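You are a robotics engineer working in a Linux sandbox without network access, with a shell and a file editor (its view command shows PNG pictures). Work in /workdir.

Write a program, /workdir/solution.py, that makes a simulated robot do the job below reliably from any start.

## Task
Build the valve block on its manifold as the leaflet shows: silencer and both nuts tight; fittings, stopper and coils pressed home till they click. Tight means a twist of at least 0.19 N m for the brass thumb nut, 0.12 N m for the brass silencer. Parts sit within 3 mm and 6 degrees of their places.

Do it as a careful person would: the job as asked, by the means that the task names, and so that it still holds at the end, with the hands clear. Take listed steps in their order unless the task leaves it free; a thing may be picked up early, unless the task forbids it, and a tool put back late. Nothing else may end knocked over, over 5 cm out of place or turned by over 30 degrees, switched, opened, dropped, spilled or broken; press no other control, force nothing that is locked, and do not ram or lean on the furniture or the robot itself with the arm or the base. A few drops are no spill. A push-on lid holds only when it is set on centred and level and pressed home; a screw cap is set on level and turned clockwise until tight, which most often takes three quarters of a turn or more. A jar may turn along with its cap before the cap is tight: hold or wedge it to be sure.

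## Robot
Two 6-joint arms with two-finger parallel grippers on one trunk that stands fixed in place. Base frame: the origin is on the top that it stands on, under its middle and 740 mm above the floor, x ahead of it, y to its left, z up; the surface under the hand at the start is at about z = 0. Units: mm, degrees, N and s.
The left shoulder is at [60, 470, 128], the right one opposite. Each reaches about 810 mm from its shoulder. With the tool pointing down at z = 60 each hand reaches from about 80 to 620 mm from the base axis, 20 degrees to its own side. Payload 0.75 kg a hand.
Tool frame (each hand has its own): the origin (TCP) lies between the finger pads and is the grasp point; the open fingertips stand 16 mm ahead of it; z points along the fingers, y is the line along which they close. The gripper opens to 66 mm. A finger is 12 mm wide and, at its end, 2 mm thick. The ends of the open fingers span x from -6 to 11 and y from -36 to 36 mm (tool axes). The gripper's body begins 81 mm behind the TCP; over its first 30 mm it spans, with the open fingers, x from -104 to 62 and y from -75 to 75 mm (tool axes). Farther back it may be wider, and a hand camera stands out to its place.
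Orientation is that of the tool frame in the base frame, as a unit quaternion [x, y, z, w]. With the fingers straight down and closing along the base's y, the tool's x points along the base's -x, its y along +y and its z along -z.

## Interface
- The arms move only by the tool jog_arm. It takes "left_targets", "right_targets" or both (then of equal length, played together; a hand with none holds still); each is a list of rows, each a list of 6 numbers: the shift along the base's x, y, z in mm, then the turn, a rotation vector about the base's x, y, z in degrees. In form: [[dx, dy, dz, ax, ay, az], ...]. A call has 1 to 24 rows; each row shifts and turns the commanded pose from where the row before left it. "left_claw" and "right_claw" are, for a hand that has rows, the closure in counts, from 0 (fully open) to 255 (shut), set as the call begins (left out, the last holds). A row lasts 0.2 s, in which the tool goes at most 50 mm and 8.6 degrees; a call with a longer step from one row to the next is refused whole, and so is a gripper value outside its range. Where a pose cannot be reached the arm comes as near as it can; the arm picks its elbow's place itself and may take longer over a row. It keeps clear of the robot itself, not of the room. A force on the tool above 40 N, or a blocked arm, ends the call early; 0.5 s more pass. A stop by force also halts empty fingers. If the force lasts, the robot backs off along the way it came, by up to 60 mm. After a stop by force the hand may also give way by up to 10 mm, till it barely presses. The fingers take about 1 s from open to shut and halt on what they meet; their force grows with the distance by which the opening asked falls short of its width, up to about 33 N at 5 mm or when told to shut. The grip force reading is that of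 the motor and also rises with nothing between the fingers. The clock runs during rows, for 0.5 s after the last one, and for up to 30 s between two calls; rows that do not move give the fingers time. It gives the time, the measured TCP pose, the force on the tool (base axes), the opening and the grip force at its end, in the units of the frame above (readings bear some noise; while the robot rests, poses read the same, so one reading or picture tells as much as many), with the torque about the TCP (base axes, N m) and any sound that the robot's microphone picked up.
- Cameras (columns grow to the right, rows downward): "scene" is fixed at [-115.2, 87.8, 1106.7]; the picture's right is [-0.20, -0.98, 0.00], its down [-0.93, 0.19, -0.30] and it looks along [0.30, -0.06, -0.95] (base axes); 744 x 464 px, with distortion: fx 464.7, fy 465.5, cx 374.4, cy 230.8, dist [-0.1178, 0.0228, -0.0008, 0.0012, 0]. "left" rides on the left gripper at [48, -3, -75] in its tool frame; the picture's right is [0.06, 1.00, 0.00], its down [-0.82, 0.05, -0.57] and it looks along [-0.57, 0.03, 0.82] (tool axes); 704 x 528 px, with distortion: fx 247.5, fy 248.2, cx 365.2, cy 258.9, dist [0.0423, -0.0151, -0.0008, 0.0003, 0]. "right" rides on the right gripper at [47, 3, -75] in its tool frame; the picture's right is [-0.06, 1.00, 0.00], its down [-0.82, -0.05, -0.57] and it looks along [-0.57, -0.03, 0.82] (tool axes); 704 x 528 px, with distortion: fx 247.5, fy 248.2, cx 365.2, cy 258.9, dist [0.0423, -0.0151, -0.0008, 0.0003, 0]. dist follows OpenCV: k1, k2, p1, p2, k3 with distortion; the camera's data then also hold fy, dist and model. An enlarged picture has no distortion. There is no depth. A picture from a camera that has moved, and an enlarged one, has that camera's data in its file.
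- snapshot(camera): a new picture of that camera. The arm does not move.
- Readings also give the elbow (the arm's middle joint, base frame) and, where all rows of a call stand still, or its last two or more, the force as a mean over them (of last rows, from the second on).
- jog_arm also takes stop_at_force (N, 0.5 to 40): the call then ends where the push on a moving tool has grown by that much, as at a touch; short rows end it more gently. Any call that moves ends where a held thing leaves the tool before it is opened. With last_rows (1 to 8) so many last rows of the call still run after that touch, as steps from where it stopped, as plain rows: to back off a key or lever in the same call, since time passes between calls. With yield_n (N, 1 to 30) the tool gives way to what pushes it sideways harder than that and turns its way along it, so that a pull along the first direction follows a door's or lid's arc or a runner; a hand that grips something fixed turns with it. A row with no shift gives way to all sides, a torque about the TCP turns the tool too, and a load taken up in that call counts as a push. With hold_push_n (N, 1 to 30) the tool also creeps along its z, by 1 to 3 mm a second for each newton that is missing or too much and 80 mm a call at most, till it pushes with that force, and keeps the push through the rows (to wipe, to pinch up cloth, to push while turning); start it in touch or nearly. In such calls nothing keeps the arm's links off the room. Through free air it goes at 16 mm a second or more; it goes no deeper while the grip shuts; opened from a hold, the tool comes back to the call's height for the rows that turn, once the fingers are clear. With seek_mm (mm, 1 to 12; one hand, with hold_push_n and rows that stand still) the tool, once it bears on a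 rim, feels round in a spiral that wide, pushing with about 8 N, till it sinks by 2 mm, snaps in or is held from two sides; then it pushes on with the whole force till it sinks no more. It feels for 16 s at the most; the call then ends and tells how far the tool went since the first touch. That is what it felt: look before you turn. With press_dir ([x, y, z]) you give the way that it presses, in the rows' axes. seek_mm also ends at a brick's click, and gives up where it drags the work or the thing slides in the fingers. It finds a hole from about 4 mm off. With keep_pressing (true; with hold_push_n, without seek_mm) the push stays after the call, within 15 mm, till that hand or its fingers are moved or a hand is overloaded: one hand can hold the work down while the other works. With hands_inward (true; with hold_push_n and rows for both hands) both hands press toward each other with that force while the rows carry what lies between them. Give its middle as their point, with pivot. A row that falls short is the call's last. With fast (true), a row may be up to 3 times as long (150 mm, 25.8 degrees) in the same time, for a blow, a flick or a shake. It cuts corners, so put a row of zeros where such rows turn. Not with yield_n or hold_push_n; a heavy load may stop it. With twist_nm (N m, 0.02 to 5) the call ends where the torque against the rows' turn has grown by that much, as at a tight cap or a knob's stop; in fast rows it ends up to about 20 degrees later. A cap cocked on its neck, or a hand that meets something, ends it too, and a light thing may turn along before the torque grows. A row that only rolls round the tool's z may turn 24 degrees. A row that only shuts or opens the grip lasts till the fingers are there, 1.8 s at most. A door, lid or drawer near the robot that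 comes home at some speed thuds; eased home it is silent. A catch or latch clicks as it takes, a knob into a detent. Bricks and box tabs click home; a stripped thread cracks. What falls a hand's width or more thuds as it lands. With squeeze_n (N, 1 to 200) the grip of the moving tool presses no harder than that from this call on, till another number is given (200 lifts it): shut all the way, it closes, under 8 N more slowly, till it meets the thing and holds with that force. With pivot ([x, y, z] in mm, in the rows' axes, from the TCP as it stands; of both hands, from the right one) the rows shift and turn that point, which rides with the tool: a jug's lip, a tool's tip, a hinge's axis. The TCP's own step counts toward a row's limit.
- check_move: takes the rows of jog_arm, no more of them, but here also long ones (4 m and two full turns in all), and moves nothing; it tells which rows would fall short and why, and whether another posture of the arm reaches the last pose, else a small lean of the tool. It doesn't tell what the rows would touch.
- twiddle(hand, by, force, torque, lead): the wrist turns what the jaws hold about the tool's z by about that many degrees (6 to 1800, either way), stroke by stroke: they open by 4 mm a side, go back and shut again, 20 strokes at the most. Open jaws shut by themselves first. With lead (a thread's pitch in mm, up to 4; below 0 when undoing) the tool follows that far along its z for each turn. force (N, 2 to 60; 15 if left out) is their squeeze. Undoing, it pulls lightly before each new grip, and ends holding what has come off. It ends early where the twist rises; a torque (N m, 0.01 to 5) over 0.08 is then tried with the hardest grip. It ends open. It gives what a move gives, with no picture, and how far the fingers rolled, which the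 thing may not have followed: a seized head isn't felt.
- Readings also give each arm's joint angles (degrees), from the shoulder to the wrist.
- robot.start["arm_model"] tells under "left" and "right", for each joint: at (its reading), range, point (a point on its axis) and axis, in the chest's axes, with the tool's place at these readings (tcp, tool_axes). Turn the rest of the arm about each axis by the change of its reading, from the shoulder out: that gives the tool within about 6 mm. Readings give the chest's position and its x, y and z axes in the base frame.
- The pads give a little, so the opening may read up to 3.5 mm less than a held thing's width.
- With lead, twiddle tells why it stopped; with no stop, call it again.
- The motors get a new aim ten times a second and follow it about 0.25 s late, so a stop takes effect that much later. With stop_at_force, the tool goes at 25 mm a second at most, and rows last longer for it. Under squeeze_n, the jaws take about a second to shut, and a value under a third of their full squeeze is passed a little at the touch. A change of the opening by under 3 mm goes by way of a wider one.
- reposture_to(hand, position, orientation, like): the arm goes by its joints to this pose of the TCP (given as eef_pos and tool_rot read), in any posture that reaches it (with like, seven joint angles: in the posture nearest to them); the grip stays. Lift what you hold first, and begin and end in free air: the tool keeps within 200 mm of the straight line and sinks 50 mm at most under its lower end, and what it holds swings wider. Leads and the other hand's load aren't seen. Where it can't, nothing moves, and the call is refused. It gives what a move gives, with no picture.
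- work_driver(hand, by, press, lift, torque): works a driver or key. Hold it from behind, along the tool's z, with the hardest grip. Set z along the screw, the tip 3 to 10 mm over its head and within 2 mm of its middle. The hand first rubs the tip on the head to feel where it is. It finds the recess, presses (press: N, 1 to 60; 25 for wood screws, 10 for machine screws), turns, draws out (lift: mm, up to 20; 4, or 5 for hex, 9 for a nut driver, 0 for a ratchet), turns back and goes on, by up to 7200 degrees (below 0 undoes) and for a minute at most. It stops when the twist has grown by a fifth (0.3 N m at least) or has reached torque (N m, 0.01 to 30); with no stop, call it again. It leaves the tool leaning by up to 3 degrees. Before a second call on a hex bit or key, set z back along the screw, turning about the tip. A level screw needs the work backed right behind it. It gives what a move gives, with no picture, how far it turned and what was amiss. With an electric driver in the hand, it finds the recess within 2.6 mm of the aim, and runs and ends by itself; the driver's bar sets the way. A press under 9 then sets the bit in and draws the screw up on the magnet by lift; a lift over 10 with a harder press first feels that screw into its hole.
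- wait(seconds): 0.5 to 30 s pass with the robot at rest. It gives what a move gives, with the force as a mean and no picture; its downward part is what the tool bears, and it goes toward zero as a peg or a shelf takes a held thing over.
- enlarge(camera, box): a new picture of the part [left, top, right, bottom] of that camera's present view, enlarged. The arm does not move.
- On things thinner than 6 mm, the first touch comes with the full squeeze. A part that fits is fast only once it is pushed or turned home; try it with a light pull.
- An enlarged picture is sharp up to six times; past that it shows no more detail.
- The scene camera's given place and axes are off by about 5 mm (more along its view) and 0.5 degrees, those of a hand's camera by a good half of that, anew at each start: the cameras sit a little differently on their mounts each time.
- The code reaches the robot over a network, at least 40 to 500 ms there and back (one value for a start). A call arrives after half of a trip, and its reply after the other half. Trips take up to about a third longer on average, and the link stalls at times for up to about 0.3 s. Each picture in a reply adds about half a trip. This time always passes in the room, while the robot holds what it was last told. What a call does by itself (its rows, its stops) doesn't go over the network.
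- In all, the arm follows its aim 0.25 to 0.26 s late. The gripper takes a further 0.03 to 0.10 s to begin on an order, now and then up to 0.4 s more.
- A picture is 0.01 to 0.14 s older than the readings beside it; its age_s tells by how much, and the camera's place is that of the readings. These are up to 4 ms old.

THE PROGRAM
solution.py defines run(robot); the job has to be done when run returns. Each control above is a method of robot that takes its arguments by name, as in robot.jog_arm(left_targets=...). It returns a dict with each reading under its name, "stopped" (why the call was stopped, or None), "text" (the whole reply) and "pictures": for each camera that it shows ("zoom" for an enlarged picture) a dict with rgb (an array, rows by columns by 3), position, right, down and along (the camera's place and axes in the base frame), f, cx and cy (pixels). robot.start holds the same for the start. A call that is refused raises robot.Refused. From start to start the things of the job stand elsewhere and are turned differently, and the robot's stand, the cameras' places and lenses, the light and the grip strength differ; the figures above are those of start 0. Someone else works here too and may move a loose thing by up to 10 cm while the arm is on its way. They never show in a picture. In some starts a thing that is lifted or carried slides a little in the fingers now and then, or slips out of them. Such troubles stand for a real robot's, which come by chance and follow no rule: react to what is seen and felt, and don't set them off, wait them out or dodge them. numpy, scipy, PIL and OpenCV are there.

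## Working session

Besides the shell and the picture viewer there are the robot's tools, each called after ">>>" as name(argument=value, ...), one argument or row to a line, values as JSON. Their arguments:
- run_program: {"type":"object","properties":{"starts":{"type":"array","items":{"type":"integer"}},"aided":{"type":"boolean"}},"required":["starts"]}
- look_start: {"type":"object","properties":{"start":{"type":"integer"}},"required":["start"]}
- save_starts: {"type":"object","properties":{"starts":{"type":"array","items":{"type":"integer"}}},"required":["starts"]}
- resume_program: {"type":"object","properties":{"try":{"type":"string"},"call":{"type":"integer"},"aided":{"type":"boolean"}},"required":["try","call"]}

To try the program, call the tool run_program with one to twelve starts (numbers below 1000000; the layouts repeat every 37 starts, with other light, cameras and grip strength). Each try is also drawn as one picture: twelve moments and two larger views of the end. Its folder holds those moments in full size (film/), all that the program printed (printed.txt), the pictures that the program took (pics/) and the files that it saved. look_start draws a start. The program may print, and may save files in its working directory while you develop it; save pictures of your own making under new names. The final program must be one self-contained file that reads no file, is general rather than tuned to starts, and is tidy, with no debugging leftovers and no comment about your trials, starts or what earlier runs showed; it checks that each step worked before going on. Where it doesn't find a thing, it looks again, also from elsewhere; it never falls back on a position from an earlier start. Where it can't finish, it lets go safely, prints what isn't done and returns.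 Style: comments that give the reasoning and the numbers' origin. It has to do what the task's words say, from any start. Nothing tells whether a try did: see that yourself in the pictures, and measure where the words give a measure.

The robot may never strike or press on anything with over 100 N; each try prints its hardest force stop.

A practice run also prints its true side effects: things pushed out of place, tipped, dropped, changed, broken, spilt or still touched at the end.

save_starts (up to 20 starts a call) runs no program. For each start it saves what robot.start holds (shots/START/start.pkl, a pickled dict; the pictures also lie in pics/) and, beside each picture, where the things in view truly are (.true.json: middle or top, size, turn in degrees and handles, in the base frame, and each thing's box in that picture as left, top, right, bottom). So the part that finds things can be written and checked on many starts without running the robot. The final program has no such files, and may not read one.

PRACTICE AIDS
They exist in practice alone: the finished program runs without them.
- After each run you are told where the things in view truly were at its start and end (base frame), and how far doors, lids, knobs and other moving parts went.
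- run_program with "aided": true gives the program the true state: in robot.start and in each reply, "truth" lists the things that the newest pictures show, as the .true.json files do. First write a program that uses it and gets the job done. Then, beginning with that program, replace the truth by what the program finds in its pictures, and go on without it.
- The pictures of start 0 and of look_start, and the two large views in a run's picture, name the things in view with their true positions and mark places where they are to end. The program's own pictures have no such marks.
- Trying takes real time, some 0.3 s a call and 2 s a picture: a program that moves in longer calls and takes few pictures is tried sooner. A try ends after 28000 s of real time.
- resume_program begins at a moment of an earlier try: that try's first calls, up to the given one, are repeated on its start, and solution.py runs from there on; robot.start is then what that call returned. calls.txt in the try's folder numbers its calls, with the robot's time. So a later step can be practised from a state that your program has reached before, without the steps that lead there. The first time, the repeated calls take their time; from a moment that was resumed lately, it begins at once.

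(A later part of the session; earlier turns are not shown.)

```bash
cd /workdir && cat src/f_find.py
```

```text
# ----------------------------------------------------------------------------------------------
# Finding the loose parts by their colours and shapes
# ----------------------------------------------------------------------------------------------

# Hue and its tolerance, in degrees, once the table's grey is divided out.
HUES = {"red": (0, 15), "orange": (25, 14), "bronze": (33, 15), "brass": (43, 16), "yellow": (52, 14),
        "green": (131, 40), "blue": (221, 28)}
WARM = ("orange", "bronze", "brass", "yellow")  # these overlap, so a blob of one may be any of them
# The flat tops of strap and rack are black, but with a sheen they are only a little darker than the table.
GREYS = ("black", "dark", "white")
FAMILIES = (WARM, ("red",), ("green",), ("blue",), ("black",), ("dark",), ("white",))
TABLE = Box((-75, 700), (-650, 610), (0, 30))  # the part of the table that the arms can reach


def ramp(x, zero, one):
    return np.clip((x - zero) / (one - zero), 0, 1)


def disc(diameter):
    return cv2.getStructuringElement(cv2.MORPH_ELLIPSE, (int(diameter) | 1,) * 2)


def stacked(view, shape, T):
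    """(colour, outline in pixels) of a shape's solids, the farthest first."""
    height, layers = carry(inv(T), view.T[:3, 3])[2], []
    for solid in sorted(shape.solids, key=lambda s: -abs(s.middle[2] - height)):
        outline = view.silhouette(solid, T)
        if outline is not None and solid.colour == "white":  # only its lit top is brighter than the table
            corners = carry(T, solid.corners)
            top = view.project(corners[np.argsort(corners[:, 2])[4:]]).astype(np.float32)
            layers += [(None, outline), ("white", cv2.convexHull(top)[:, 0])]
        elif outline is not None:
            layers.append((solid.colour, outline))
    return layers


def fill(canvas, polygon, value):
    cv2.fillPoly(canvas, [np.rint(polygon * 16).astype(np.int32)], value, cv2.LINE_8, 4)


class Blob:
    """A patch of one family of colours; cut tells that it may go on behind a finger or the picture's edge."""

    def __init__(self, family, outline, cut):
        self.family, self.cut = family, cut
        self.middle = (outline.min(0) + outline.max(0)) / 2
        self.size = np.linalg.norm(outline - self.middle, axis=1).max()


class Tints:
    """How much each pixel of a view looks like each of the parts' colours, from 0 to 1.

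    clear marks the pixels that may show the table or what is on it: not the fingers, the leaflet or
    the mast. robot marks those that may show the robot's other parts, which have no colour.
    """

    def __init__(self, view, screens, robot, things, grey=None):
        self.view = view
        self.clear = view.cover([(TABLE, np.eye(4))]) & ~view.cover(view.blockers, 1.0) & ~view.cover(screens, 1.0)
        self.robot = view.cover(robot, 3.0)
        self.scale = view.focal[0] / max(view.T[2, 3], 60)  # about so many pixels to the millimetre
        bare = self.clear & ~self.robot & ~view.cover(bodies_of(things), 4.0)
        shade = view.smooth / self.ground(bare, grey)
        hue, saturation, value = cv2.split(cv2.cvtColor(shade, cv2.COLOR_RGB2HSV))
        glare = ramp(view.smooth[..., 0], 232, 250)  # where red is clipped, warm colours pale and drift toward green
        vivid = ramp(saturation + 0.08 * glare, 0.18, 0.32) * ramp(value * saturation, 0.08, 0.16)
        self.plain = (ramp(saturation, 0.16, 0.1) * ramp(value, 0.6, 0.8) * ramp(value, 1.2, 1.08)).astype(np.float32)
        self.maps = {"black": ramp(value, 0.8, 0.55) * (1 - vivid), "dark": ramp(value, 0.94, 0.78) * (1 - vivid),
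                     "white": ramp(shade.min(-1), 1.05, 1.17)}
        self.maps = {colour: image * ~self.robot for colour, image in self.maps.items()}
        for colour, (middle, width) in HUES.items():
            off = wrap(hue - middle)
            off = np.where((off > 0) & (colour in WARM), off * (1 - 0.6 * glare), off)
            self.maps[colour] = vivid * np.exp(-np.square(np.square(off / width)))
        self.maps = {colour: (image * self.clear).astype(np.float32) for colour, image in self.maps.items()}

    def ground(self, bare, grey):
        """The table's colour under every pixel: a smooth mean of the pixels that are near it."""
        small = cv2.resize(self.view.smooth, None, fx=0.125, fy=0.125, interpolation=cv2.INTER_AREA) + 1
        bare = cv2.resize(bare.astype(np.float32), small.shape[1::-1], interpolation=cv2.INTER_AREA) > 0.9
        enough = bare.mean() > 0.05 or grey is None and bare.any()
        ground = self.grey = np.median(small[bare], 0) if enough else np.median(small, (0, 1)) if grey is None else grey
        blur = float(np.clip(6 * self.scale, 3, 20))
        for near in (0.25, 0.18, 0.13, 0.1):
            weight = (bare * np.exp(-(abs(np.log(small / ground)).max(-1) / near) ** 2)).astype(np.float32)[..., None]
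            ground = ((cv2.GaussianBlur(small * weight, (0, 0), blur) + 0.01 * self.grey)
                      / (cv2.GaussianBlur(weight, (0, 0), blur)[..., None] + 0.01))
        return cv2.resize(ground.astype(np.float32), tuple(self.view.size))

    def confirms(self, thing, others):
        """The share of a thing that should show, and of that the shares in its colour and in the table's."""
        layers = stacked(self.view, thing.shape, thing.T)
        if not layers or not any(self.view.inside(outline).any() for _, outline in layers):
            return 0.0, 0.0, 0.0
        canvas = np.zeros(self.clear.shape, np.uint8)
        for k, (_, outline) in enumerate(layers):
            fill(canvas, outline, k + 1)
        whole = cv2.contourArea(cv2.convexHull(np.vstack([outline for _, outline in layers]).astype(np.float32)))
        near = [other for other in others if norm(other.middle() - thing.middle()) < other.shape.radius + 70 and other is not thing]
        higher = bodies_of([other for other in near if other.middle()[2] > thing.T[2, 3] - 3])
        canvas[~self.clear | self.robot | self.view.cover(higher)] = 0
        seen = [cv2.dilate(self.maps[colour], disc(4 * self.scale))[canvas == k + 1]
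                for k, (colour, _) in enumerate(layers) if colour]
        seen = np.concatenate(seen)
        if not len(seen):
            return 0.0, 0.0, 0.0
        return np.count_nonzero(canvas) / max(whole, 1), seen.mean(), self.plain[canvas > 0].mean()

    def foreign(self, shape, T, blockers):
        """The share of a shape's visible bulk that shows a colour which it does not have."""
        points = carry(T, shape.middle + 0.8 * (shape.skin - shape.middle))
        points = points[~self.view.hidden(points, self.view.blockers + blockers, 1.0)]
        others = [colour for family in FAMILIES[:4] if not set(family) & set(shape.colours) for colour in family]
        return self.view.lookup(np.max([self.maps[colour] for colour in others], 0), points).sum() / max(len(points), 1)

    def unexplained(self, things):
        """The maps without what the known things account for."""
        # Anything has shadows and highlights; but the manifold's top is lit, so a black part on it shows.
        parts = self.view.cover(bodies_of([thing for thing in things if thing.shape is not MANIFOLD]), 3.0)
        manifold = [thing for thing in things if thing.shape is MANIFOLD]
        free = ~parts & ~self.view.cover(bodies_of(manifold), 4.0)
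        top = self.view.cover([(MANIFOLD_TOP, thing.T) for thing in manifold]) & ~parts
        maps = {"white": self.maps["white"] * free, "black": self.maps["black"] * (free | top),
                "dark": self.maps["dark"] * free + self.maps["black"] * top}
        for family in FAMILIES[:4]:
            alike = [thing for thing in things if set(thing.shape.colours) & set(family)]
            free = ~self.view.cover(bodies_of(alike), 2.5)
            maps.update({colour: self.maps[colour] * free for colour in family})
        return maps

    def blobs(self, things):
        """The patches of colour that no known thing explains."""
        maps, found = self.unexplained(things), []
        rim = cv2.erode(self.clear.astype(np.uint8), disc(5), borderValue=0) == 0
        for family in FAMILIES:
            # Holes in the manifold and shadows' cores are black too, but narrower than any black part.
            least = {"black": 14, "dark": 12, "white": 10}.get(family[0], 5)
            mask = (np.max([maps[colour] for colour in family], 0) > 0.6).astype(np.uint8)
            mask = cv2.morphologyEx(mask, cv2.MORPH_OPEN, disc(least * self.scale * 0.9))
            for outline in cv2.findContours(mask, cv2.RETR_EXTERNAL, cv2.CHAIN_APPROX_NONE)[0]:
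                if len(outline) > 8:
                    found.append(Blob(family, self.view.on_level(outline[::3, 0], 15.0), rim[outline[:, 0, 1], outline[:, 0, 0]].any()))
        return found

    def match(self, maps, shape, T, reach):
        """Slide a shape by up to reach (mm) to where its colours fit best: (likeness, pose).

        Likeness is the share of its coloured faces that have their colour, less the share of a
        narrow band round it that has the colour too.
        """
        view, middle = self.view, carry(T, shape.middle)
        cell = max(0.7, shape.radius / 45)
        zoom, at = 1 / (cell * view.scale_at(middle)), view.project(middle)
        layers = [(colour, (outline - at) * zoom) for colour, outline in stacked(view, shape, T)]
        if not layers:
            return -1.0, T
        extent = np.max([abs(outline).max(0) for _, outline in layers], 0)
        half = np.minimum(np.ceil(extent + 4 / cell + 2), 300).astype(int)
        canvas = np.zeros(2 * half[::-1] + 1, np.uint8)
        for colour, outline in layers:
            fill(canvas, outline + half, 2 + shape.colours.index(colour) if colour else 1)
        band = (cv2.dilate(canvas, disc(8 / cell)) > 0) & (cv2.dilate((canvas > 1).astype(np.uint8), disc(3)) == 0)
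        masks = [canvas == 2 + k for k in range(len(shape.colours))]
        areas = np.array([mask.sum() for mask in masks]) + 1e-3
        shares, slide = np.sqrt(areas) / np.sqrt(areas).sum(), int(reach / cell)
        warp, likeness = np.c_[np.eye(2) * zoom, half + slide - at * zoom], 0
        for colour, mask, area, share in zip(shape.colours, masks, areas, shares):
            window = cv2.warpAffine(maps[colour], warp, tuple(2 * (half + slide) + 1))
            spill = 0.5 if colour in ("black", "dark") else 1.0  # its own shadow lies round a black part
            pattern = share * (mask / area - spill * band / (band.sum() + 1))
            if area < 1:  # a colour that this pose hides must not be there
                pattern = (canvas > 0) * -cell ** 2 / 100
            likeness = likeness + cv2.matchTemplate(window, pattern.astype(np.float32), cv2.TM_CCORR)
        row, column = np.unravel_index(likeness.argmax(), likeness.shape)
        there = view.on_level(at + (vec(column, row) - slide) / zoom, middle[2])[0]
        return float(likeness.max()), shifted(T, there - middle)


def seam_step(view, T):
    """How much the brightness changes across the seam of a block at T, on the side that faces the camera most."""
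    eye = carry(inv(T), view.T[:3, 3])
    corner = np.sign(eye) * (27.8, 10.8, 0)
    side = np.linspace(corner, corner * ((1, -1, 0) if abs(eye[0]) > abs(eye[1]) else (-1, 1, 0)), 25)[3:-3]
    greys = view.lookup(view.smooth.mean(-1), carry(T, side[:, None] + np.outer(np.linspace(7.5, 12.5, 11), EZ)))
    return np.ptp(np.median(greys, 0))


def fit_loose(view, kind, T, blockers, play=2.5):
    """Fit a part that rests at about T. A round one that lies may have tipped on to its thin end."""
    lying = kind.round and abs(T[2, 2]) < 0.9
    length = play * max(1, kind.shape.radius / 40) if abs(T[2, 1]) < 0.5 else play  # a bar's ends are less sure
    spin = 0.01 if kind.round and not lying else min(4.0, 120 * play / 2.5 / kind.shape.radius)
    along = rot(EZ * heading(T[:3, 2])) if lying else rot(EZ * (heading(T[:3, 1]) - 90))
    pivot = inv(T) @ pose(carry(T, kind.shape.middle), along)
    spread = (play, length, 1.5, 0.3, 4 if lying else 0.3, spin)
    fit = Fit(view, kind.shape, T, spread, blockers, pivot)
    if kind not in (BLOCK, COIL):
        return fit
    # Turned over, these have the same outline. The coil's red dot tells; of the block, the holes in its base or else its seam.
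    over = pose(kind.shape.middle, rot(EX * 180)) @ pose(-kind.shape.middle)
    fits = [fit, Fit(view, kind.shape, fit.T @ over, spread, blockers, over @ pivot)]
    slants = [angle_between(view.T[:3, 3] - fit.T[:3, 3], -fit.T[:3, 2]) for fit in fits]
    if kind is COIL:
        red = view.smooth[..., 0] > 1.4 * view.smooth[..., 1:].max(-1) + 5
        dots = [view.lookup(red, carry(fit.T, COIL.shape.solids[1].surface(0.8))).mean() for fit in fits]
        return fits[np.argmax(dots if max(dots) > 0.1 else slants)]
    if min(slants) > 55:
        return max(fits, key=lambda fit: seam_step(view, fit.T))
    showing = np.argmin(slants)
    face, *holes = view.lookup(view.smooth.mean(-1), carry(fits[showing].T, np.outer((0, -20, 20), EX)))
    return fits[showing if max(holes) < 0.8 * face else 1 - showing]


class Study:
    """The search, in several views at once, for a part that may lie anyhow within REACH of a centre.

    Random poses are bred to fit its colour; the edges then decide between the best of them.
    """

    REACH = 100

    def __init__(self, kind, centre, all_tints, known):
        self.kind, self.bodies, self.random = kind, bodies_of(known), np.random.default_rng(0)
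        self.views, self.maps, fresh = [tints.view for tints in all_tints], [], []
        for tints in all_tints:  # where the part could be hidden, the lack of its colour counts for less
            hidden = tints.view.cover([body for body in self.bodies if body[0] is not MANIFOLD.solids[0]])
            hidden |= ~tints.clear
            self.maps.append(np.max([tints.maps[colour] for colour in kind.shape.colours] + [0.3 * hidden], 0))
            fresh.append(np.max([tints.unexplained(known)[colour] for colour in kind.shape.colours], 0))
        # A map of the known things' heights, by the millimetre.
        self.corner, self.heights = centre[:2] - 250, np.zeros((500, 500), np.float32)
        for corners in sorted((carry(T, solid.corners) for solid, T in self.bodies), key=lambda c: c[:, 2].max()):
            outline = cv2.convexHull((corners[:, :2] - self.corner).astype(np.float32))[:, 0]
            fill(self.heights, outline, corners[:, 2].max())
        self.heights = cv2.erode(self.heights, disc(3))
        bulk = Shape([solid for solid in kind.shape.solids if solid.colour], spacing=2.0)
        self.middle, self.half = bulk.middle, np.ptp(bulk.corners, axis=0) / 2
        self.levers = np.sqrt(self.half @ self.half - self.half ** 2)  # mm to the radian about each of its axes
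        self.coloured = (self.random.choice(bulk.skin, 70) - bulk.middle) * (1 - 0.7 / self.half)
        self.whole = (self.random.choice(kind.shape.skin, 70) - bulk.middle) * np.resize((1, 0.6), (70, 1))
< truncated lines 243-323 >
... t.kind)]

    def missing(self, kind):
        return self.stock[kind] - sum(isinstance(t, Part) and t.kind is kind for t in self.cell.things)

    def standing(self):
        """The manifold and the parts that are not in a hand."""
        held = [arm.held for arm in self.cell.arms]
        return [t for t in self.cell.things if t is self.cell.manifold or isinstance(t, Part) and t not in held]

    def tints(self, arm, view):
        view.blockers = view.blockers + arm.load(arm.true_pose())
        fixed = [thing for thing in self.cell.things if not isinstance(thing, Part) and thing is not self.cell.manifold]
        robot = bodies_of([thing for thing in fixed if thing.shape in (ARM_BASE, MAST_FOOT)])
        screens = bodies_of([thing for thing in fixed if thing.shape not in (ARM_BASE, MAST_FOOT)])
        tints = Tints(view, screens, robot + arm.bodies()[:1] + self.cell.other(arm).bodies(), self.standing(), self.greys.get(arm))
        self.greys[arm] = tints.grey
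        return tints

    def suspect(self, point, radius, weight):
        self.doubt += weight * (np.linalg.norm((self.spots - point)[:, :2], axis=1) < radius)

    def forget(self, part):
        """A part is not where it was. Whoever moved it, it will not have gone much over 10 cm."""
        self.cell.things.remove(part)
        self.suspect(part.middle(), 130, 2.0)

    def lose(self, part):
        self.fallen[part.kind] = part.middle()
        self.forget(part)

    def observe(self, arm):
        """Take a wide picture, drop the parts that it belies and add those that it newly shows."""
        view = self.cell.look(arm)
        tints = self.tints(arm, view)
        self.doubt[self.shown(view, self.cell.things)] *= 0.1
        for part in [part for part in self.loose() if part is not arm.held]:
            shown, agreement, bare = tints.confirms(part, self.standing())
            if shown > 0.55 and agreement < 0.55 and bare > 0.3 and view.scale_at(part.middle()) > 0.45:
                # In the hand's shade white is no brighter than the lit table, but the edges still show.
                blockers = self.solids_near(part.middle(), 30, part)
                if part.kind is not BLOCK or fit_loose(view, BLOCK, part.T, blockers).support < 0.45:
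                    self.forget(part)
        tried, blobs = [], tints.blobs(self.standing())
        while blobs and len(tried) < 24:
            tried.append(min(blobs, key=lambda blob: norm(blob.middle - view.T[:3, 3])))
            if self.examine(arm, tints, tried[-1]):
                blobs = tints.blobs(self.standing())
            blobs = [blob for blob in blobs if not any(blob.family == t.family and norm(blob.middle - t.middle) < 10 for t in tried)]
        return tints

    def examine(self, arm, tints, blob):
        """Enlarge a blob and add the part that it is; if that fails, it is worth another look."""
        # Parts of one colour may touch and make one blob; but any piece of a black bar would pass for a coil.
        least = 0.6 * blob.size if blob.family[0] in GREYS else 0.3 * min(blob.size, 40)
        most = 2 * blob.size if blob.cut else 4 * blob.size + 5 * (blob.family == ("red",))
        kinds = [kind for kind in self.stock if set(kind.shape.colours) & set(blob.family)
                 and least < kind.shape.radius < most and (self.missing(kind) > 0 or self.loose(kind) and kind not in (STRAP, RACK))]
        eye, part = tints.view.T[:3, 3], None
        if kinds and norm((eye - blob.middle)[:2]) < 1.4 * eye[2]:
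            if tints.view.scale_at(blob.middle) < 1.5:
                radius = max(55, 1.3 * blob.size, 2.3 * max(kind.shape.radius for kind in kinds) - blob.size)
                tints = self.tints(arm, self.cell.look(arm, around(blob.middle, radius)))
            part, hope = self.identify(tints, kinds, blob)
            if not part:
                self.suspect(blob.middle, min(blob.size, 90) + 20, hope ** 4)
                self.puzzles.append((hope, kinds, blob.middle))
        if part:
            self.cell.things.append(part)
        return part

    def supports(self, kind, rest, middle):
        """Heights on which a part near middle may rest: the table, the manifold, the rack or its holes."""
        heights = [0.0]
        for thing in [self.cell.manifold] + self.loose(RACK):
            top, here = thing.shape.solids[0], carry(inv(thing.T), middle)
            if kind is not RACK and (abs(here - top.middle) < top.high - top.middle + 12)[:2].all():
                heights.append(thing.T[2, 3] + top.high[2])
                if kind in (SILENCER, FITTING, STOPPER) and rest is kind.rests[0]:
                    heights.append(heights[-1] - kind.shape.solids[0].z[1])
        return heights

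    def oddness(self, kind, T):
        """How much more proof a pose needs: parts stand upright on the table, unless they are slim or have fallen."""
        likely = kind in self.fallen or kind in (SILENCER, FITTING, STOPPER) and tilt_of(T) < 135
        return (0.0 if tilt_of(T) < 20 else 0.04 if likely else 0.14) + 0.03 * (kind.shape.bottom(T) > 4)

    def solids_near(self, point, above, but=None):
        """The solids near a point that reach over a height, and so may hide what lies there."""
        near = [t for t in self.standing() if t is not but and norm(t.middle() - point) < t.shape.radius + 80]
        return [(solid, T) for solid, T in bodies_of(near) if carry(T, solid.corners)[:, 2].max() > above]

    def identify(self, tints, kinds, blob):
        """The part of these kinds, however it lies, that explains a blob best, or None; and its score."""
        view, known, middle, size = tints.view, self.standing(), blob.middle, blob.size
        maps, pixel, trials = tints.unexplained(known), view.project(middle), []
        for kind in kinds:
            reach = min(max(size, kind.shape.radius - 0.6 * size) + 6, kind.shape.radius + size)
            step = 15 if kind.shape.radius < 50 else 4
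            for rest in kind.rests:
                upright = abs(rest[2, 2]) > 0.9
                yaws = [0] if kind.round and upright else range(0, 180 if upright and 180 in kind.turns else 360, step)
                for height in self.supports(kind, rest, middle):
                    spot = view.on_level(pixel, height + carry(rest, kind.shape.middle)[2])[0]
                    found = [tints.match(maps, kind.shape, pose((*spot[:2], height), rot(EZ * yaw)) @ rest, reach) for yaw in yaws]
                    found.sort(key=lambda match: -match[0])
                    ways = [T[:3, 0] + T[:3, 2] for _, T in found]  # the best that lies another way gets a try too
                    turned = [match for match, way in zip(found, ways) if angle_between(way, ways[0]) > 70]
                    trials += [(likeness - self.oddness(kind, T), kind, T) for likeness, T in found[:1] + turned[:1]]
        trials.sort(key=lambda trial: -trial[0])
        best = (0.0, None)
        for likeness, kind, T in trials[:6]:
            if likeness < max(0.4, trials[0][0] - 0.25):
                break
            fit = fit_loose(view, kind, T, self.solids_near(middle, kind.shape.bottom(T) + 17))
            likeness, odd = tints.match(maps, kind.shape, fit.T, 0)[0], self.oddness(kind, fit.T)
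            whole = view.lookup(tints.clear, carry(fit.T, kind.shape.skin)).mean()
            if kind in (STRAP, RACK):  # a shadow is paler than a bar, and a dark edge of the furniture has no ends
                beyond = carry(fit.T, kind.shape.middle + np.outer((-1, 1), EY) * (kind.shape.radius + 9))
                ends = view.lookup(tints.clear, beyond) & (view.lookup(maps["black"], beyond) < 0.7)
                whole *= likeness > 0.75 and ends.all()
            score = likeness + fit.support - odd
            self.cell.note("  try", kind.name, likeness, fit.support, whole, blob.cut, fit.T)
            if score > best[0]:
                in_view = whole >= 0.99 if blob.cut and odd else whole > 0.9
                sure = likeness > 0.5 + 2 * odd and fit.support > 0.45 + odd and in_view
                best = (score, Part(kind, fit.T, score) if sure else None)
        self.cell.note("blob", blob.family[0], blob.middle.round(), blob.size, best[1] and best[1].name)
        return best[1], best[0]

    def pinpoint(self, arm, part):
        """From close by, measure where a loose part is. If it does not fit its place, find it anew."""
        self.observe(arm)
        if part not in self.cell.things:
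            raise Changed("the %s is gone from its place" % part.name)
        view = self.cell.look(arm, around(part.middle(), part.shape.radius + 22))
        self.cell.things.remove(part)
        fit = fit_loose(view, part.kind, part.T, self.solids_near(part.middle(), part.shape.bottom(part.T) + 17))
        part.T, tints = fit.T, self.tints(arm, view)
        likeness = tints.match(tints.unexplained(self.standing()), part.shape, fit.T, 0)[0]
        self.cell.note("pinpoint", part.name, fit.support, likeness, fit.T, fit.change if fit.count else None)
        if fit.support < 0.5 or (fit.support < 0.75 or likeness < 0.6) and not part.askew():
            found, score = self.identify(tints, [part.kind], Blob(part.shape.colours, around(part.middle(), 10), False))
            if found and score > likeness + fit.support + 0.05:
                part.T = found.T
            elif fit.support + max(likeness, 0.55 * (part.kind is BLOCK)) < 1.0:
                self.suspect(part.middle(), 130, 2.0)
                raise Changed("no %s is to be made out at its place" % part.name)
        self.cell.things.append(part)

    def shown(self, view, things):
        """Which spots a view shows well, with room for a whole part round each."""
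        eye = view.T[:3, 3]
        away = np.linalg.norm((self.spots - eye)[:, :2], axis=1)
        shown = (away < 1.1 * eye[2]) & (carry(inv(view.T), self.spots)[:, 2] > 60)
        tall = bodies_of([thing for thing in things if not isinstance(thing, Part) and thing.shape is not MANIFOLD])
        for offset in ((25, 0, 0), (-25, 0, 0), (0, 25, 0), (0, -25, 0)):
            points = self.spots[shown] + offset
            shown[shown] = view.inside(view.project(points)) & ~view.hidden(points, view.blockers, 1.0)
        shown[shown] = ~view.hidden(self.spots[shown] + EZ * 15, tall, 0.0)
        return shown

    def search(self, kinds, tries=24):
        """Look from one place after another until all the parts of these kinds are known."""
        cell, options = self.cell, []
        if all(self.missing(kind) <= 0 for kind in kinds):
            return True
        for arm in cell.arms:
            for x, y, roll in itertools.product(range(20, 621, 100), range(-60, 561, 120), (-60, 0, 60)):
                goal = cell.viewpoint(arm, vec(x, y * arm.side, 0), 330, roll, -5)
                if goal is not None:
                    options.append([arm, goal, self.shown(cell.lens(arm, goal, OPEN), cell.things), 1.0])
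        for _ in range(tries):
            def worth(option):  # doubt cleared, for the time that it takes (about 25 joint degrees a second)
                arm, goal, shown, fresh = option
                return fresh * self.doubt[shown].sum() / (5 + abs(goal - arm.q).max() / 25 + 5 * cell.in_the_way(arm))

            option = max(options, key=worth)
            option[3] *= 0.05
            option[0].set_claw(OPEN)
            cell.travel(*option[:2])
            self.observe(option[0])
            if all(self.missing(kind) <= 0 for kind in kinds):
                return True
        return False

    def study(self, kind, point, guess=None):
        """Look at a place from four sides, and add the part of this kind that lies there. A guess at its pose stands unless it is beaten."""
        cell, M, centre, seen = self.cell, self.cell.manifold.T, vec(*point[:2], 30), []
        arm = min(cell.arms, key=lambda arm: norm(arm.chain.shoulder - centre))
        arm.set_claw(OPEN)
        for lean, side in ((-10, 0), (10, 30), (35, 0), (10, -30)):
            goal = cell.viewpoint(arm, centre, 250, -heading(centre - arm.chain.shoulder), lean, side)
            if goal is not None:
                cell.travel(arm, goal)
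                view = cell.look(arm, around(centre, Study.REACH + kind.shape.radius / 4))
                # The manifold, where it shows, brings the views into line with each other.
                parts = bodies_of([thing for thing in self.standing() if thing is not cell.manifold])
                fit = Fit(view, MANIFOLD_MARKS, M, (1.5, 1.5, 1.5, 0.3, 0.3, 0.3), parts, inv(M) @ pose(centre))
                if fit.support > 0.5 and fit.count > 60:
                    view.T = M @ inv(fit.T) @ view.T
                seen.append(self.tints(arm, view))
        if len(seen) > 1:
            study = Study(kind, centre, seen, self.standing())
            score, fit = study.best()
            bar = 1.25 if guess is None else study.judge(guess, 0.7)[0] + 0.08  # a perfect fit scores 2
            self.cell.note("study", kind.name, len(seen), score, bar, fit.support, fit.count, fit.T)
            guess = fit.T if score > bar else guess
        if guess is not None:
            cell.things.append(Part(kind, guess, np.inf))

    def hunt(self, kind):
        """Search the table for a missing part.

        Between times, study the likeliest places: where it fell, a puzzling blob, the work.
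        """
        studied, self.puzzles = [], []
        for tries, puzzles in ((4, 0), (8, 9), (12, 9), (0, 0), (0, 0)):
            if self.search([kind], tries):
                return
            places = [self.fallen[kind]] if kind in self.fallen else []
            places += [place for score, kinds, place in sorted(self.puzzles, key=lambda p: -p[0]) if score > 0.8 and kind in kinds][:puzzles]
            places += [carry(self.cell.manifold.T, (-15, y, 0)) for y in (65, -65)]
            for place in [place for place in places if all(norm((place - other)[:2]) > 60 for other in studied)][:1]:
                self.study(kind, place)
                studied.append(place)

    def find(self, kind):
        """The loose parts of a kind. One that has fallen is sought out first, for it may lie on the work."""
        known = self.loose(kind)
        if known and kind not in self.fallen:
            self.search([kind], 6)
        else:
            self.hunt(kind)
        # A fallen part that fits poorly or touches something may lean on that.
        for part in self.loose(kind) if kind in self.fallen else []:
            touches = cKDTree(np.vstack(self.cell.room(part).clouds)).query(carry(part.T, part.shape.skin))[0].min() < 5
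            if part not in known and part.proof < (np.inf if touches else 1.45):
                self.cell.things.remove(part)
                self.study(kind, part.middle(), part.T)
        if not self.loose(kind):
            raise Missing("no %s was found" % kind.name)
        return self.loose(kind)
```

```bash
cd /workdir/dev && cat nf.sh; ./nf.sh 042_start320 760 1070 | cut -c1-260 | grep -v "  try\|blob" | head -90
```

```text
#!/bin/bash
f () 
{ 
    awk -v a=$2 -v b=$3 '{c=substr($1,2)+0} c>=a&&c<=b' ../runs/$1/notes.txt | grep -v " try \|blob" | sed 's/ t[0-9]* cpu[0-9]*//; s/  */ /g' | cut -c1-170;
    echo
}
f "$@"
c763 pinpoint coil 0.80 0.85 @(473.7 -442.8 -0.9 h-0 t0) [-1.5 -2.05 -0.33 -0.29 0.06 0. ]
c766 gripped coil [-0.23 -0.59 -0.63] 20.60 32.00
c768 DROP coil @(115.8 -428.4 15.3 h2 t23)
c770 TROUBLE the coil slipped out of the fingers
c776 == coil 2 coil @(487.1 -452.6 -1.1 h-0 t0) right lean 5.00 w 22 cost 7.71 home
c779 pinpoint coil 0.80 0.86 @(487.0 -452.5 -1.0 h-0 t0) [-0.07 0.19 0.13 -0.15 0.14 0. ]
c782 gripped coil [-0.13 1.28 -0.28] 20.50 32.40
c785 in hand coil 0.73 188 [-0.34 0.23 -0.01 -0.12 1.53 0.02] 20.40
c785 sight 1.00 22 [ 0.05 0. 0.02 -0.01 -0. 0.01]
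c785 sight 0.84 92 [ 0.49 0.46 0.06 -0.01 0. 0.19]
c787 centred [-0.31 0.21 19.33 -0.24 0.46 0.39]
c789 felt True [-0.59 -1.28 4.21 -1.83 1.37 0.25] tool [ 0.62 -1.26 -0.01] 0 [-0.3 0.4 12.9]
c790 sunk [ 0.02 0.02 0.29 -0.26 0.04 0.34]
c790 pressed True [ 0.02 0.02 0.29 -0.26 0.04 0.34] snap
c795 sight 1.00 18 [ 0.06 0. 0.02 -0.01 -0. 0.02]
c795 sight 0.87 150 [ 0.24 -0.03 0.03 -0.01 -0.1 0.26]
c795 height coil 2 0.85 206 0.00 [ 0.22 -0. -0.3 0.1 1.42 0. ]
c795 == coil 3 coil @(362.5 -273.7 -0.3 h-0 t0) right lean 0.00 w 22 cost 2.25 home
c798 pinpoint coil 0.82 0.88 @(362.2 -274.5 -0.4 h-0 t0) [-0.33 -0.76 -0.04 -0.04 0.03 0. ]
c801 gripped coil [-1.39 -0.39 -0.68] 20.40 31.40
c803 DROP coil @(34.3 -152.4 96.0 h17 t1)
c805 TROUBLE the coil slipped out of the fingers
c811 == coil 3 coil @(366.3 -217.1 0.2 h-180 t0) right lean 0.00 w 22 cost 2.55 home
c814 pinpoint coil 0.75 0.63 @(364.8 -216.6 0.9 h180 t0) [ 1.45 -0.58 0.71 0.25 0.04 0. ]
c817 gripped coil [ 0.38 -1.15 0.8 ] 20.40 32.30
c820 in hand coil 0.67 192 [-0.04 0.3 0.03 -0.18 0.23 0. ] 20.40
c820 sight 1.00 30 [-0.03 0.15 -0.11 0. 0.01 0.03]
c820 sight 0.74 94 [ 0.02 0.41 -0.07 -0.01 0.04 0.17]
c821 centred [ 0.51 0.22 19.31 -0.01 -0.12 -0.02]
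c838 felt False [-0.81 -0.66 19.27 3.18 3.01 -1.64] tool [ 0.8 -0.67 0.01] 15 [ 0.6 0.6 19.2] [ 0.5 -0. 19. ] [-1. -0. 0. -1.4 19.4] [-0.9 0.9 -0.2 0.7 19.3] [-1.2 -0.4 -
c838 pressed False [-0.81 -0.66 19.27 3.18 3.01 -1.64] 
c842 in hand coil 0.68 192 [ 0. 0.01 -0.02 0.03 0.02 -0. ] 20.40
c842 sight 1.00 32 [ 0.03 0.23 -0.12 0.01 0.01 0.04]
c842 sight 0.87 126 [ 0.05 -0.04 -0.09 0.04 0.04 0.17]
c843 centred [ 0.36 -0.2 23.78 0.05 -0.31 0.18]
c858 felt False [-1.23 -1.75 19.49 1.89 3.69 -1.6 ] tool [ 1.2 -1.77 0.02] 13 [ 0.2 0.3 19.4] [ 0.4 -0.1 19.2] [-1. 0.5 0. -0.7 19.3] [-0.2 -2. 19.2] [-0.2 1.5 -0.1 1.4 1
c858 pressed False [-1.23 -1.75 19.49 1.89 3.69 -1.6 ] 
c862 in hand coil 0.67 191 [-0. -0.01 -0.02 0.04 -0.01 -0. ] 20.40
c862 sight 1.00 33 [-0.09 0.23 -0.17 0. 0.02 0.06]
c862 sight 0.85 117 [-0.04 0.13 -0.13 0.01 0.04 0.24]
c866 centred [ 0.45 0.55 23.75 -0.02 -0.25 -0.02]
c887 felt False [-0.26 -1.56 19.38 -3.11 -3.26 1.94] tool [ 0.34 -1.55 0.07] 19 [ 0.2 0.3 19.5] [-0.1 0.1 19.3] [ 1.4 0.1 0.3 0.4 19.3] [ 0.4 -0.5 19.2] [-1.1 -0.5 -0.3 -
c887 pressed False [-0.26 -1.56 19.38 -3.11 -3.26 1.94] 
c891 in hand coil 0.69 189 [ 0. -0.01 -0.05 0.04 0.03 -0. ] 20.40
c891 sight 1.00 33 [-0.09 0. -0.04 -0.01 0.01 0.06]
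c891 sight 0.76 136 [ 0.62 -0.37 -0.01 -0.02 0.04 0.16]
c894 centred [ 0.7 0.44 24.55 0.1 -0.31 0.11]
c907 felt False [ 0.82 -2.16 19.32 -3.28 -2.54 1.71] tool [-0.73 -2.18 0.17] 11 [ 0.1 -0.1 19.2] [-0.2 0.1 19.1] [ 1.3 0.1 0. 0.9 18.9] [-0.2 -0.1 19. ] [ 1.2 -0.7 -0.1 -
c907 pressed False [ 0.82 -2.16 19.32 -3.28 -2.54 1.71] 
c911 in hand coil 0.68 194 [-0.01 0.01 -0.02 -0. -0.01 0. ] 20.40
c911 sight 1.00 30 [-0.15 0.11 -0.12 0. 0.01 0.03]
c911 sight 0.85 88 [ 0.8 -0.21 -0.09 0. 0.04 0.21]
c913 centred [ 0.43 0.03 19.14 -0.01 -0.42 -0.1 ]
c928 felt False [ 0.37 -2.02 19.55 -2.98 -3.55 1.6 ] tool [-0.28 -2.03 0.13] 13 [ 0.1 0.1 19.1] [-0.5 -0.8 19. ] [ 0.1 0.6 -0.4 0.8 19. ] [ 0.9 -0.1 0. -1.2 19.1] [ 1.4 0
c928 pressed False [ 0.37 -2.02 19.55 -2.98 -3.55 1.6 ] 
c930 TROUBLE the coil did not go in
c933 in hand coil 0.68 209 [ 0.03 -0.01 -0.02 0.03 0.08 -0. ] 20.40
c938 set down coil [-0.73 -0.04 0.61 -0.26 0.3 -0.01]
c942 == coil 3 coil @(468.6 -90.9 0.0 h45 t0) right lean 0.00 w 22 cost 3.67 home
c945 pinpoint coil 0.75 0.64 @(469.0 -90.9 0.3 h45 t0) [ 0.32 -0.29 0.27 0.14 0.23 -0. ]
c949 gripped coil [ 1.24 -0.53 1.5 ] 20.10 32.00
c953 in hand coil 0.65 188 [-0.22 0.27 -0.48 0.02 0.25 -0.01] 20.10
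c953 sight 0.82 131 [ 0.48 -0.44 -1.3 -0.03 1.25 0.08]
c953 sight 0.64 187 [ 0.31 0.04 -1.25 0. 1.19 0.17]
c957 centred [ 0.8 0.74 23.95 0.17 -0.19 -0.12]
c975 felt False [-2.92 -3.64 20.74 1.96 3.91 -2.14] tool [-2.81 3.72 0.13] 16 [ 0.4 0.4 20.3] [ 0.5 -0. 20.2] [-1. -0. -0.1 -1.1 20.5] [-0.6 1.3 -0.2 0.1 20.2] [ 0.4 1.5 
c975 pressed False [-2.92 -3.64 20.74 1.96 3.91 -2.14] 
c979 in hand coil 0.66 182 [ 0.03 0.01 -0.06 0.02 0.05 -0. ] 20.10
c979 sight 1.00 141 [ 0.63 -0.44 -1.09 -0.06 1.07 0.08]
c979 sight 0.71 202 [-0.32 -0.46 -1. -0.02 1.01 0.19]
c981 centred [-0.14 0.07 23.49 -0.05 0.02 -0.08]
c990 felt False [ 0.16 2.47 20.34 3.63 2.44 -2.12] tool [ 0.1 -2.47 0.15] 7 [-0.8 -0.5 20.2] [-2. -2.7 20. ] [-0. 0.2 -1.6 -1.3 20.2] [ 1.3 0.7 1.5 1.2 20.1] [-1. 0.7 1.3
c990 pressed False [ 0.16 2.47 20.34 3.63 2.44 -2.12] 
c994 in hand coil 0.65 182 [ 0. 0. -0.02 -0. 0.01 -0. ] 20.10
c994 sight 0.99 140 [ 0.69 -0.72 -1.13 -0.05 1.09 0.08]
c994 sight 0.69 206 [-0.22 -0.34 -1.05 -0.02 1.03 0.15]
c996 centred [ 0.86 0.52 24.26 0.39 -0.22 -0.12]
c1010 felt False [-2.8 -3.29 20.7 1.97 3.75 -2. ] tool [-2.71 3.36 0.12] 12 [ 0.1 0.1 20.2] [ 0.3 -0.5 20. ] [-0.3 0.9 0.2 0.3 20.1] [-1.2 0. -0.3 -2. 20.4] [-1. 1.4 -0.4
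c1010 pressed False [-2.8 -3.29 20.7 1.97 3.75 -2. ] 
c1014 in hand coil 0.64 188 [-0.02 -0.01 0.02 0.04 0.03 0. ] 20.10
c1014 sight 0.99 137 [ 0.81 -0.54 -1.27 -0.05 1.13 0.08]
c1014 sight 0.70 195 [-0.18 -0.27 -1.19 -0.01 1.07 0.23]
c1016 centred [ 0.02 0.23 25.61 0.28 0.09 -0.04]
c1031 felt False [-2.47 -2.21 20.63 2.12 3.74 -1.92] tool [-2.42 2.27 0.13] 13 [ 0.2 -0.4 20.3] [ 0.1 -1.4 20. ] [ 0.1 1.1 0.4 1. 20.2] [-1.4 -0.7 0.1 -2.1 20.1] [-1.3 1.
c1031 pressed False [-2.47 -2.21 20.63 2.12 3.74 -1.92] 
c1035 in hand coil 0.65 188 [-0. 0.01 -0.04 -0.04 -0.05 0. ] 20.10
c1035 sight 0.89 131 [ 0.85 -0.56 -1.63 -0.02 1.34 0.07]
c1035 sight 0.62 181 [-0.22 -0.3 -1.55 -0.02 1.32 0.04]
c1038 centred [ 0.4 0.26 25.59 0.29 -0.26 -0.28]
c1054 felt False [-0.93 -1.28 21.02 3.86 2.99 -2.62] tool [-0.88 1.31 -0.02] 14 [ 0.6 0.6 20.8] [ 0.8 -0.8 20.7] [-1.3 0.5 0.3 0.2 20.5] [-0.9 -0.6 -0.5 -2. 20.6] [-1.1 1
```

```bash
cd /workdir && cat src/c_shapes.py | head -240
```

```text
# ----------------------------------------------------------------------------------------------
# Shapes, as unions of convex solids. Sizes were measured in enlarged pictures.
# ----------------------------------------------------------------------------------------------

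def ring(radius, z, count, x=0.0, y=0.0):
    a = (np.arange(count) + 0.5) * 2 * np.pi / count
    return np.c_[x + radius * np.cos(a), y + radius * np.sin(a), np.full(count, float(z))]


def ring_edge(radius, z, spacing, x=0.0, y=0.0):
    """Points of a level circle, and its direction at each."""
    points = ring(radius, z, max(10, int(2 * np.pi * radius / spacing)), x, y)
    return points, np.cross(EZ, unit(points - (x, y, z)))


def straight_edge(a, b, spacing):
    count = max(2, int(norm(b - a) / spacing))
    return a + (b - a) * (np.arange(count)[:, None] + 0.5) / count, np.tile(unit(b - a), (count, 1))


class Solid:
    """A convex solid, kept as its corners and its faces' planes."""

    def __init__(self, corners, colour=None):
        self.corners, self.colour = np.array(corners, float), colour
        self.planes = np.unique(ConvexHull(self.corners).equations.round(5), axis=0)
        self.middle, self.low, self.high = self.corners.mean(0), self.corners.min(0), self.corners.max(0)
        self.radius = np.linalg.norm(self.corners - self.middle, axis=1).max()

    def distance(self, points):
        """How far points lie outside (exact before a face, too small before an edge)."""
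        return (points @ self.planes[:, :3].T + self.planes[:, 3]).max(-1)

    def crossing(self, points, ends, grow=0.0):
        """The shares of the ways from points to ends at which they enter and leave it; reversed for a miss."""
        start = points @ self.planes[:, :3].T + self.planes[:, 3] - grow
        rate = ends @ self.planes[:, :3].T + self.planes[:, 3] - grow - start
        rate = np.where(abs(rate) < 1e-9, 1e-9, rate)
        cut = -start / rate
        return np.where(rate < 0, cut, 0).max(1, initial=0), np.where(rate > 0, cut, 1).min(1, initial=1)

    def hides(self, points, eye, grow):
        """Whether the solid, grown by so much, lies between each point and the eye."""
        return np.less(*self.crossing(points, eye, grow))

    def edges(self, eye, spacing):
        return []


class Box(Solid):
    def __init__(self, x, y, z, colour=None):
        super().__init__(list(itertools.product(x, y, z)), colour)
        self.ends = np.array([x, y, z], float)

    def edges(self, eye, spacing):
        facing = np.c_[eye < self.ends[:, 0], eye > self.ends[:, 1]]
        found = []
        for along, i, j in itertools.product(range(3), (0, 1), (0, 1)):
            first, second = (along + 1) % 3, (along + 2) % 3
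            if facing[first, i] or facing[second, j]:
                ends = np.zeros((2, 3))
                ends[:, along] = self.ends[along]
                ends[:, first], ends[:, second] = self.ends[first, i], self.ends[second, j]
                found.append(straight_edge(*ends, spacing))
        return found

    def surface(self, spacing):
        grid = np.stack(np.meshgrid(*[np.linspace(a, b, int((b - a) / spacing) + 2) for a, b in self.ends]), -1)
        grid = grid.reshape(-1, 3)
        return grid[self.distance(grid) > -1e-6]


class Round(Solid):
    """An upright cylinder or cone."""

    def __init__(self, radius, z, colour=None, top_radius=None, x=0.0, y=0.0):
        self.radii, self.z, self.at = (radius, top_radius or radius), z, (x, y)
        super().__init__(np.vstack([ring(r, h, 20, x, y) for r, h in zip(self.radii, z)]), colour)

    def edges(self, eye, spacing):
        found = [ring_edge(r, h, spacing, *self.at) for r, h in zip(self.radii, self.z)]
        # The sides' outline lies where a plane through the eye touches the cone.
        away = eye[:2] - self.at
        widening = (self.radii[1] - self.radii[0]) / (self.z[1] - self.z[0])
        share = (self.radii[0] + widening * (eye[2] - self.z[0])) / max(norm(away), 1e-6)
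        for sign in (-1, 1) if abs(share) < 0.9 else ():
            a = heading(away) * RAD + sign * np.arccos(share)
            ends = [vec(self.at[0] + r * np.cos(a), self.at[1] + r * np.sin(a), h) for r, h in zip(self.radii, self.z)]
            found.append(straight_edge(*ends, spacing))
        return found

    def surface(self, spacing):
        count = int((self.z[1] - self.z[0]) / spacing) + 2
        rings = [ring_edge(r, h, spacing, *self.at)[0]
                 for r, h in zip(np.linspace(*self.radii, count), np.linspace(*self.z, count))]
        return np.vstack(rings + [[[*self.at, h] for h in self.z]])


class Shape:
    """Solids and the circles (x, y, z, radius) that show on them. Upright, it stands on z = 0."""

    def __init__(self, solids, circles=(), spacing=4.0):
        self.solids, self.circles = solids, circles
        self.corners = np.vstack([s.corners for s in solids])
        self.middle = (self.corners.min(0) + self.corners.max(0)) / 2
        self.radius = np.linalg.norm(self.corners - self.middle, axis=1).max()
        self.height = self.corners[:, 2].max()
        self.skin = np.vstack([s.surface(spacing) for s in solids])
        self.colours = sorted({s.colour for s in solids} - {None})

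    def bottom(self, T):
        return carry(T, self.corners)[:, 2].min()

    def top(self):
        """The height of the face over its origin."""
        return max(solid.high[2] for solid in self.solids if solid.distance(EZ * solid.middle[2]) < 0)

    def resting(self, R):
        """The pose, turned by R, that rests on z = 0 with its middle over the origin."""
        return pose((*-(R @ self.middle)[:2], -(self.corners @ R[2]).min()), R)

    def edges(self, eye, spacing):
        """Points and directions of the edges that an eye sees, all in the shape's own frame."""
        found = [edge for solid in self.solids for edge in solid.edges(eye, spacing)]
        found += [ring_edge(r, z, spacing * 0.7, x, y) for x, y, z, r in self.circles]
        points, directions = (np.vstack(part) for part in zip(*found))
        seen = ~np.any([solid.hides(points, eye, -0.2) for solid in self.solids], 0)
        return points[seen], directions[seen]


# The manifold's frame has its origin on the top face, in the middle of the rows of ports.
DECK = 26.0  # height of that face over the table
STATIONS = (63.0, 21.0, -21.0, -63.0)  # y of the four valves, from the left
FRONT = -48.0  # x of the holes for silencer, fittings and stopper
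EXHAUST = 102.0  # y of the silencer's hole
POSTS = ((-12.0, 100.0), (-12.0, -100.0))
STEM = 16.0  # x of a valve's stem
MANIFOLD_FACE = Shape([Box((-66, 36), (-118, 118), (-DECK, 0))],
                      [(x, y, 0, 3.25) for x in (-9, 0, 9) for y in STATIONS]
                      + [(FRONT, y, 0, 4.05) for y in STATIONS] + [(FRONT, EXHAUST, 0, 5.1)], 6.0)
MANIFOLD_TOP = Box((-62, 32), (-114, 114), (-0.1, 0))
MANIFOLD_PINS = Shape([Round(2.5, (0, 15), x=x, y=y) for x in (-20, 20) for y in STATIONS]
                      + [Round(r, z, x=x, y=y) for x, y in POSTS for r, z in ((7, (0, 36)), (2.9, (36, 59.5)))],
                      spacing=3.0)
MANIFOLD_TABS = [Box((-27, -3), y, (-DECK, 8 - DECK)) for y in ((118, 138), (-138, -118))]
MANIFOLD = Shape(MANIFOLD_FACE.solids + MANIFOLD_PINS.solids + MANIFOLD_TABS, MANIFOLD_FACE.circles, 3.0)
MANIFOLD_MARKS = Shape(MANIFOLD_FACE.solids + MANIFOLD_PINS.solids, MANIFOLD_FACE.circles)
MAST_FOOT = Shape([Round(52, (0, 54)), Round(42, (54, 108))], spacing=8.0)
MAST = Shape([Round(24, (0, 900))], spacing=12.0)
MAST_POSE = pose((0, 0, 95), rot(EY * -18))
ARM_BASE = Shape([Round(106, (0, 12)), Round(80, (12, 160))], spacing=8.0)
# The leaflet is an A3 sheet on a stand that leans back by 30 degrees; its frame is on the table.
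LEAFLET = Shape([Box((-1, 0), (-210, 210), (0, 297))], spacing=100.0)
LEAFLET_LEAN = pose((0, 0, 7), rot(EY * 30))
STAND = Shape([Box((-8, 12), (-219, 219), (-6, 307))], spacing=10.0)
STAND_FOOT = Shape([Box((0, 175), (-219, 219), (0, 12))], spacing=12.0)


class Kind:
    """A kind of part.

    grips lists how fingers can take it: the heading of the closing axis, the width across that,
    the spots that the pads may lie on, and the lowest height for the fingertips.
    turns are the turns about its upright axis that leave it the same; tumbles are the other ways
    in which it can come to rest, as turns from upright; tipped are turns from which it falls upright,
    well short of its balance (70 degrees for a seal, 61 for the strap).
    """

    def __init__(self, name, shape, grips, turns, tumbles=(), tipped=()):
        self.name, self.shape, self.grips, self.turns = name, shape, grips, turns
        self.round = len(turns) > 2
        self.spins = np.array([pose(R=rot(EZ * turn)) for turn in turns])
        self.rests = [shape.resting(rot(turn)) for turn in [(0, 0, 0), *tumbles]]
        self.tipped = [shape.resting(rot(turn)) for turn in tipped]


def valve(name, colour):
    # It is 56 by 22 by 28, but the body's edges are rounded and so show 0.2 mm further in.
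    # The white one has no stem, and where its bare metal base lies uppermost that looks white too.
    blank = colour == "white"
    solids = [Box((-27.9, 27.9), (-10.9, 10.9), (0, 10), colour if blank else None), Box((-27.8, 27.8), (-10.8, 10.8), (10, 27.8), colour)]
    stem = [] if blank else [Round(4.5, (27.8, 44.5), x=STEM), Round(4.5, (44.5, 46), None, 3.2, STEM)]
    grips = [(0, 22, [(x, 0, 21) for x in (0, -12, 12)], 12), (90, 56, [(0, 0, 21)], 12)]
    tumbles = [(90, 0, 0), (0, 90, 0)] + ([(-90, 0, 0), (0, -90, 0), (0, 203, 0)] if stem else [(180, 0, 0)])
    shape = Shape(solids + stem, [(x, 0, 0, 3.25) for x in (-20, 20)])
    return Kind(name, shape, grips, (0,) if stem else (0, 180), tumbles)


def turned_part(name, solids, circles, width, height, lowest, tilts=(90, 180)):
    """A round kind. It is gripped at one height, where it has this width, and comes to rest at these tilts."""
    return Kind(name, Shape(solids, circles, 3.0), [(0, width, [(0, 0, height)], lowest)], range(0, 360, 15),
                [(0, tilt, 0) for tilt in tilts])


SILENCER = turned_part("silencer", [Round(4.9, (0, 8), "brass"), Round(11.8, (8, 22), "brass"),
                                    Round(10, (22, 42), "bronze", 8), Round(8, (42, 44), "bronze", 6)], (), 23.6, 17, 11, (100, 180))
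FITTING = turned_part("fitting", [Round(3.9, (0, 10)), Round(7.5, (10, 16)), Round(7.5, (16, 32), "blue")],
                      [(0, 0, 32, 2.9)], 15, 23, 17)
STOPPER = turned_part("stopper", [Round(3.9, (0, 10), "red"), Round(7.5, (10, 26), "red"),
                                  Round(7.5, (26, 28), "red", 5.7)], (), 15, 18, 11.5)
NUT = turned_part("thumb nut", [Round(7, (0, 6), "brass"), Round(13, (6, 18), "brass")], [(0, 0, 18, 3.3)], 26, 13, 7, (90, 180, 44))
COIL = turned_part("coil", [Round(11, (0, 23.7), "black"), Round(4, (23.7, 25.3), "red")], [(0, 0, 0, 4.7)], 22, 12, 4)
SEAL = Kind("seal", Shape([Box((-27.9, 27.9), (-10.9, 10.9), (0, 8), "orange")], [(x, 0, 8, 3.1) for x in (-20, -9, 0, 9, 20)]),
            [(0, 22, [(x, 0, 5.5) for x in (0, -10, 10, -18, 18)], 1.5), (90, 56, [(0, 0, 5.5)], 1.5)], (0, 180), [(90, 0, 0)], [(45, 0, 0)])
STRAP = Kind("strap", Shape([Box((-9, 9), (-114, 114), (0, 10), "dark")], [(0, y, 10, 3.4) for y in (-100, 100)]),
             [(90, 18, [(0, y, 7) for y in (0, -12, 12)], 2)], (0, 180), [(0, 90, 0)], [(0, 50, 0)])
RACK = Kind("rack", Shape([Box((-18, 18), (-94, 94), (0, 16), "dark")], [(0, y, 16, 4.2) for y in range(-76, 77, 38)]), [], (0, 180))
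SPOT = turned_part("spot", [Round(1, (-10, 0))], (), 0, 0, 0)  # no part: a point to put the fingertips on
BLOCK = valve("blanking block", "white")
VALVES = [valve(colour + " valve", colour) for colour in ("blue", "green", "yellow")] + [BLOCK]


def finger(side):
    """A finger's hull at zero opening: x from, x to, inner and outer y, for four heights z."""
    levels = ((TIP, -5, 7, 0, 2), (0, -11, 13, 1.3, 8.5), (-45, -31, 30, 5, 27), (-73, -33, 27, 6, 28))
    return Solid([(x, side * y, z) for z, x0, x1, y0, y1 in levels for x in (x0, x1) for y in (y0, y1)])


FINGERS = {side: finger(side) for side in (-1, 1)}
# The rest of the hand, with 5 mm to spare all round.
HAND_BODY = (Box((-45, 36), (-82, 82), (-107, -67)),  # the rail of the fingers
             Box((25, 68), (-17, 17), (-99, -66)),  # the hand's camera
             Box((-122, -35), (-37, 37), (-145, -86)),  # the bracket opposite
             Box((-47, 45), (-45, 45), (-235, -100)))  # the wrist
HAND_CORNERS = np.vstack([box.corners for box in HAND_BODY])
LINK = Round(50, (-40, 340))  # generous for the upper arm and the forearm


def fingers_at(T, opening):
    return [(FINGERS[side], T @ pose((0, side * opening / 2, 0))) for side in FINGERS]
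```

```bash
cd /workdir/dev && cat pic.py; python3 pic.py 0.5 3 042_start320:798 042_start320:814 042_start320:820 042_start320:945 042_start320:953 042_start320:785
```

```text
# pic.py scale cols run:c,c,c run:c ...   pictures by call number (the last picture at or before it)
from draw import *
import sys
sc,cols=float(sys.argv[1]),int(sys.argv[2]);ims=[]
for spec in sys.argv[3:]:
    r,cs=spec.split(':');R=Run(r)
    for c in cs.split(','):
        if '-' in c: a,b=map(int,c.split('-'));js=[j for j,p in enumerate(R.pics) if a<=p[0]<=b]
        else: js=[max(j for j,p in enumerate(R.pics) if p[0]<=int(c))]
        for j in js:
            im=cv2.resize(R.view(j).rgb,None,fx=sc,fy=sc,interpolation=cv2.INTER_AREA);cv2.putText(im,'%s c%d'%(r[4:].replace('start','s'),R.pics[j][0]),(3,16),0,.55,(255,0,0),2);ims.append(im)
save(grid(ims,cols))
```

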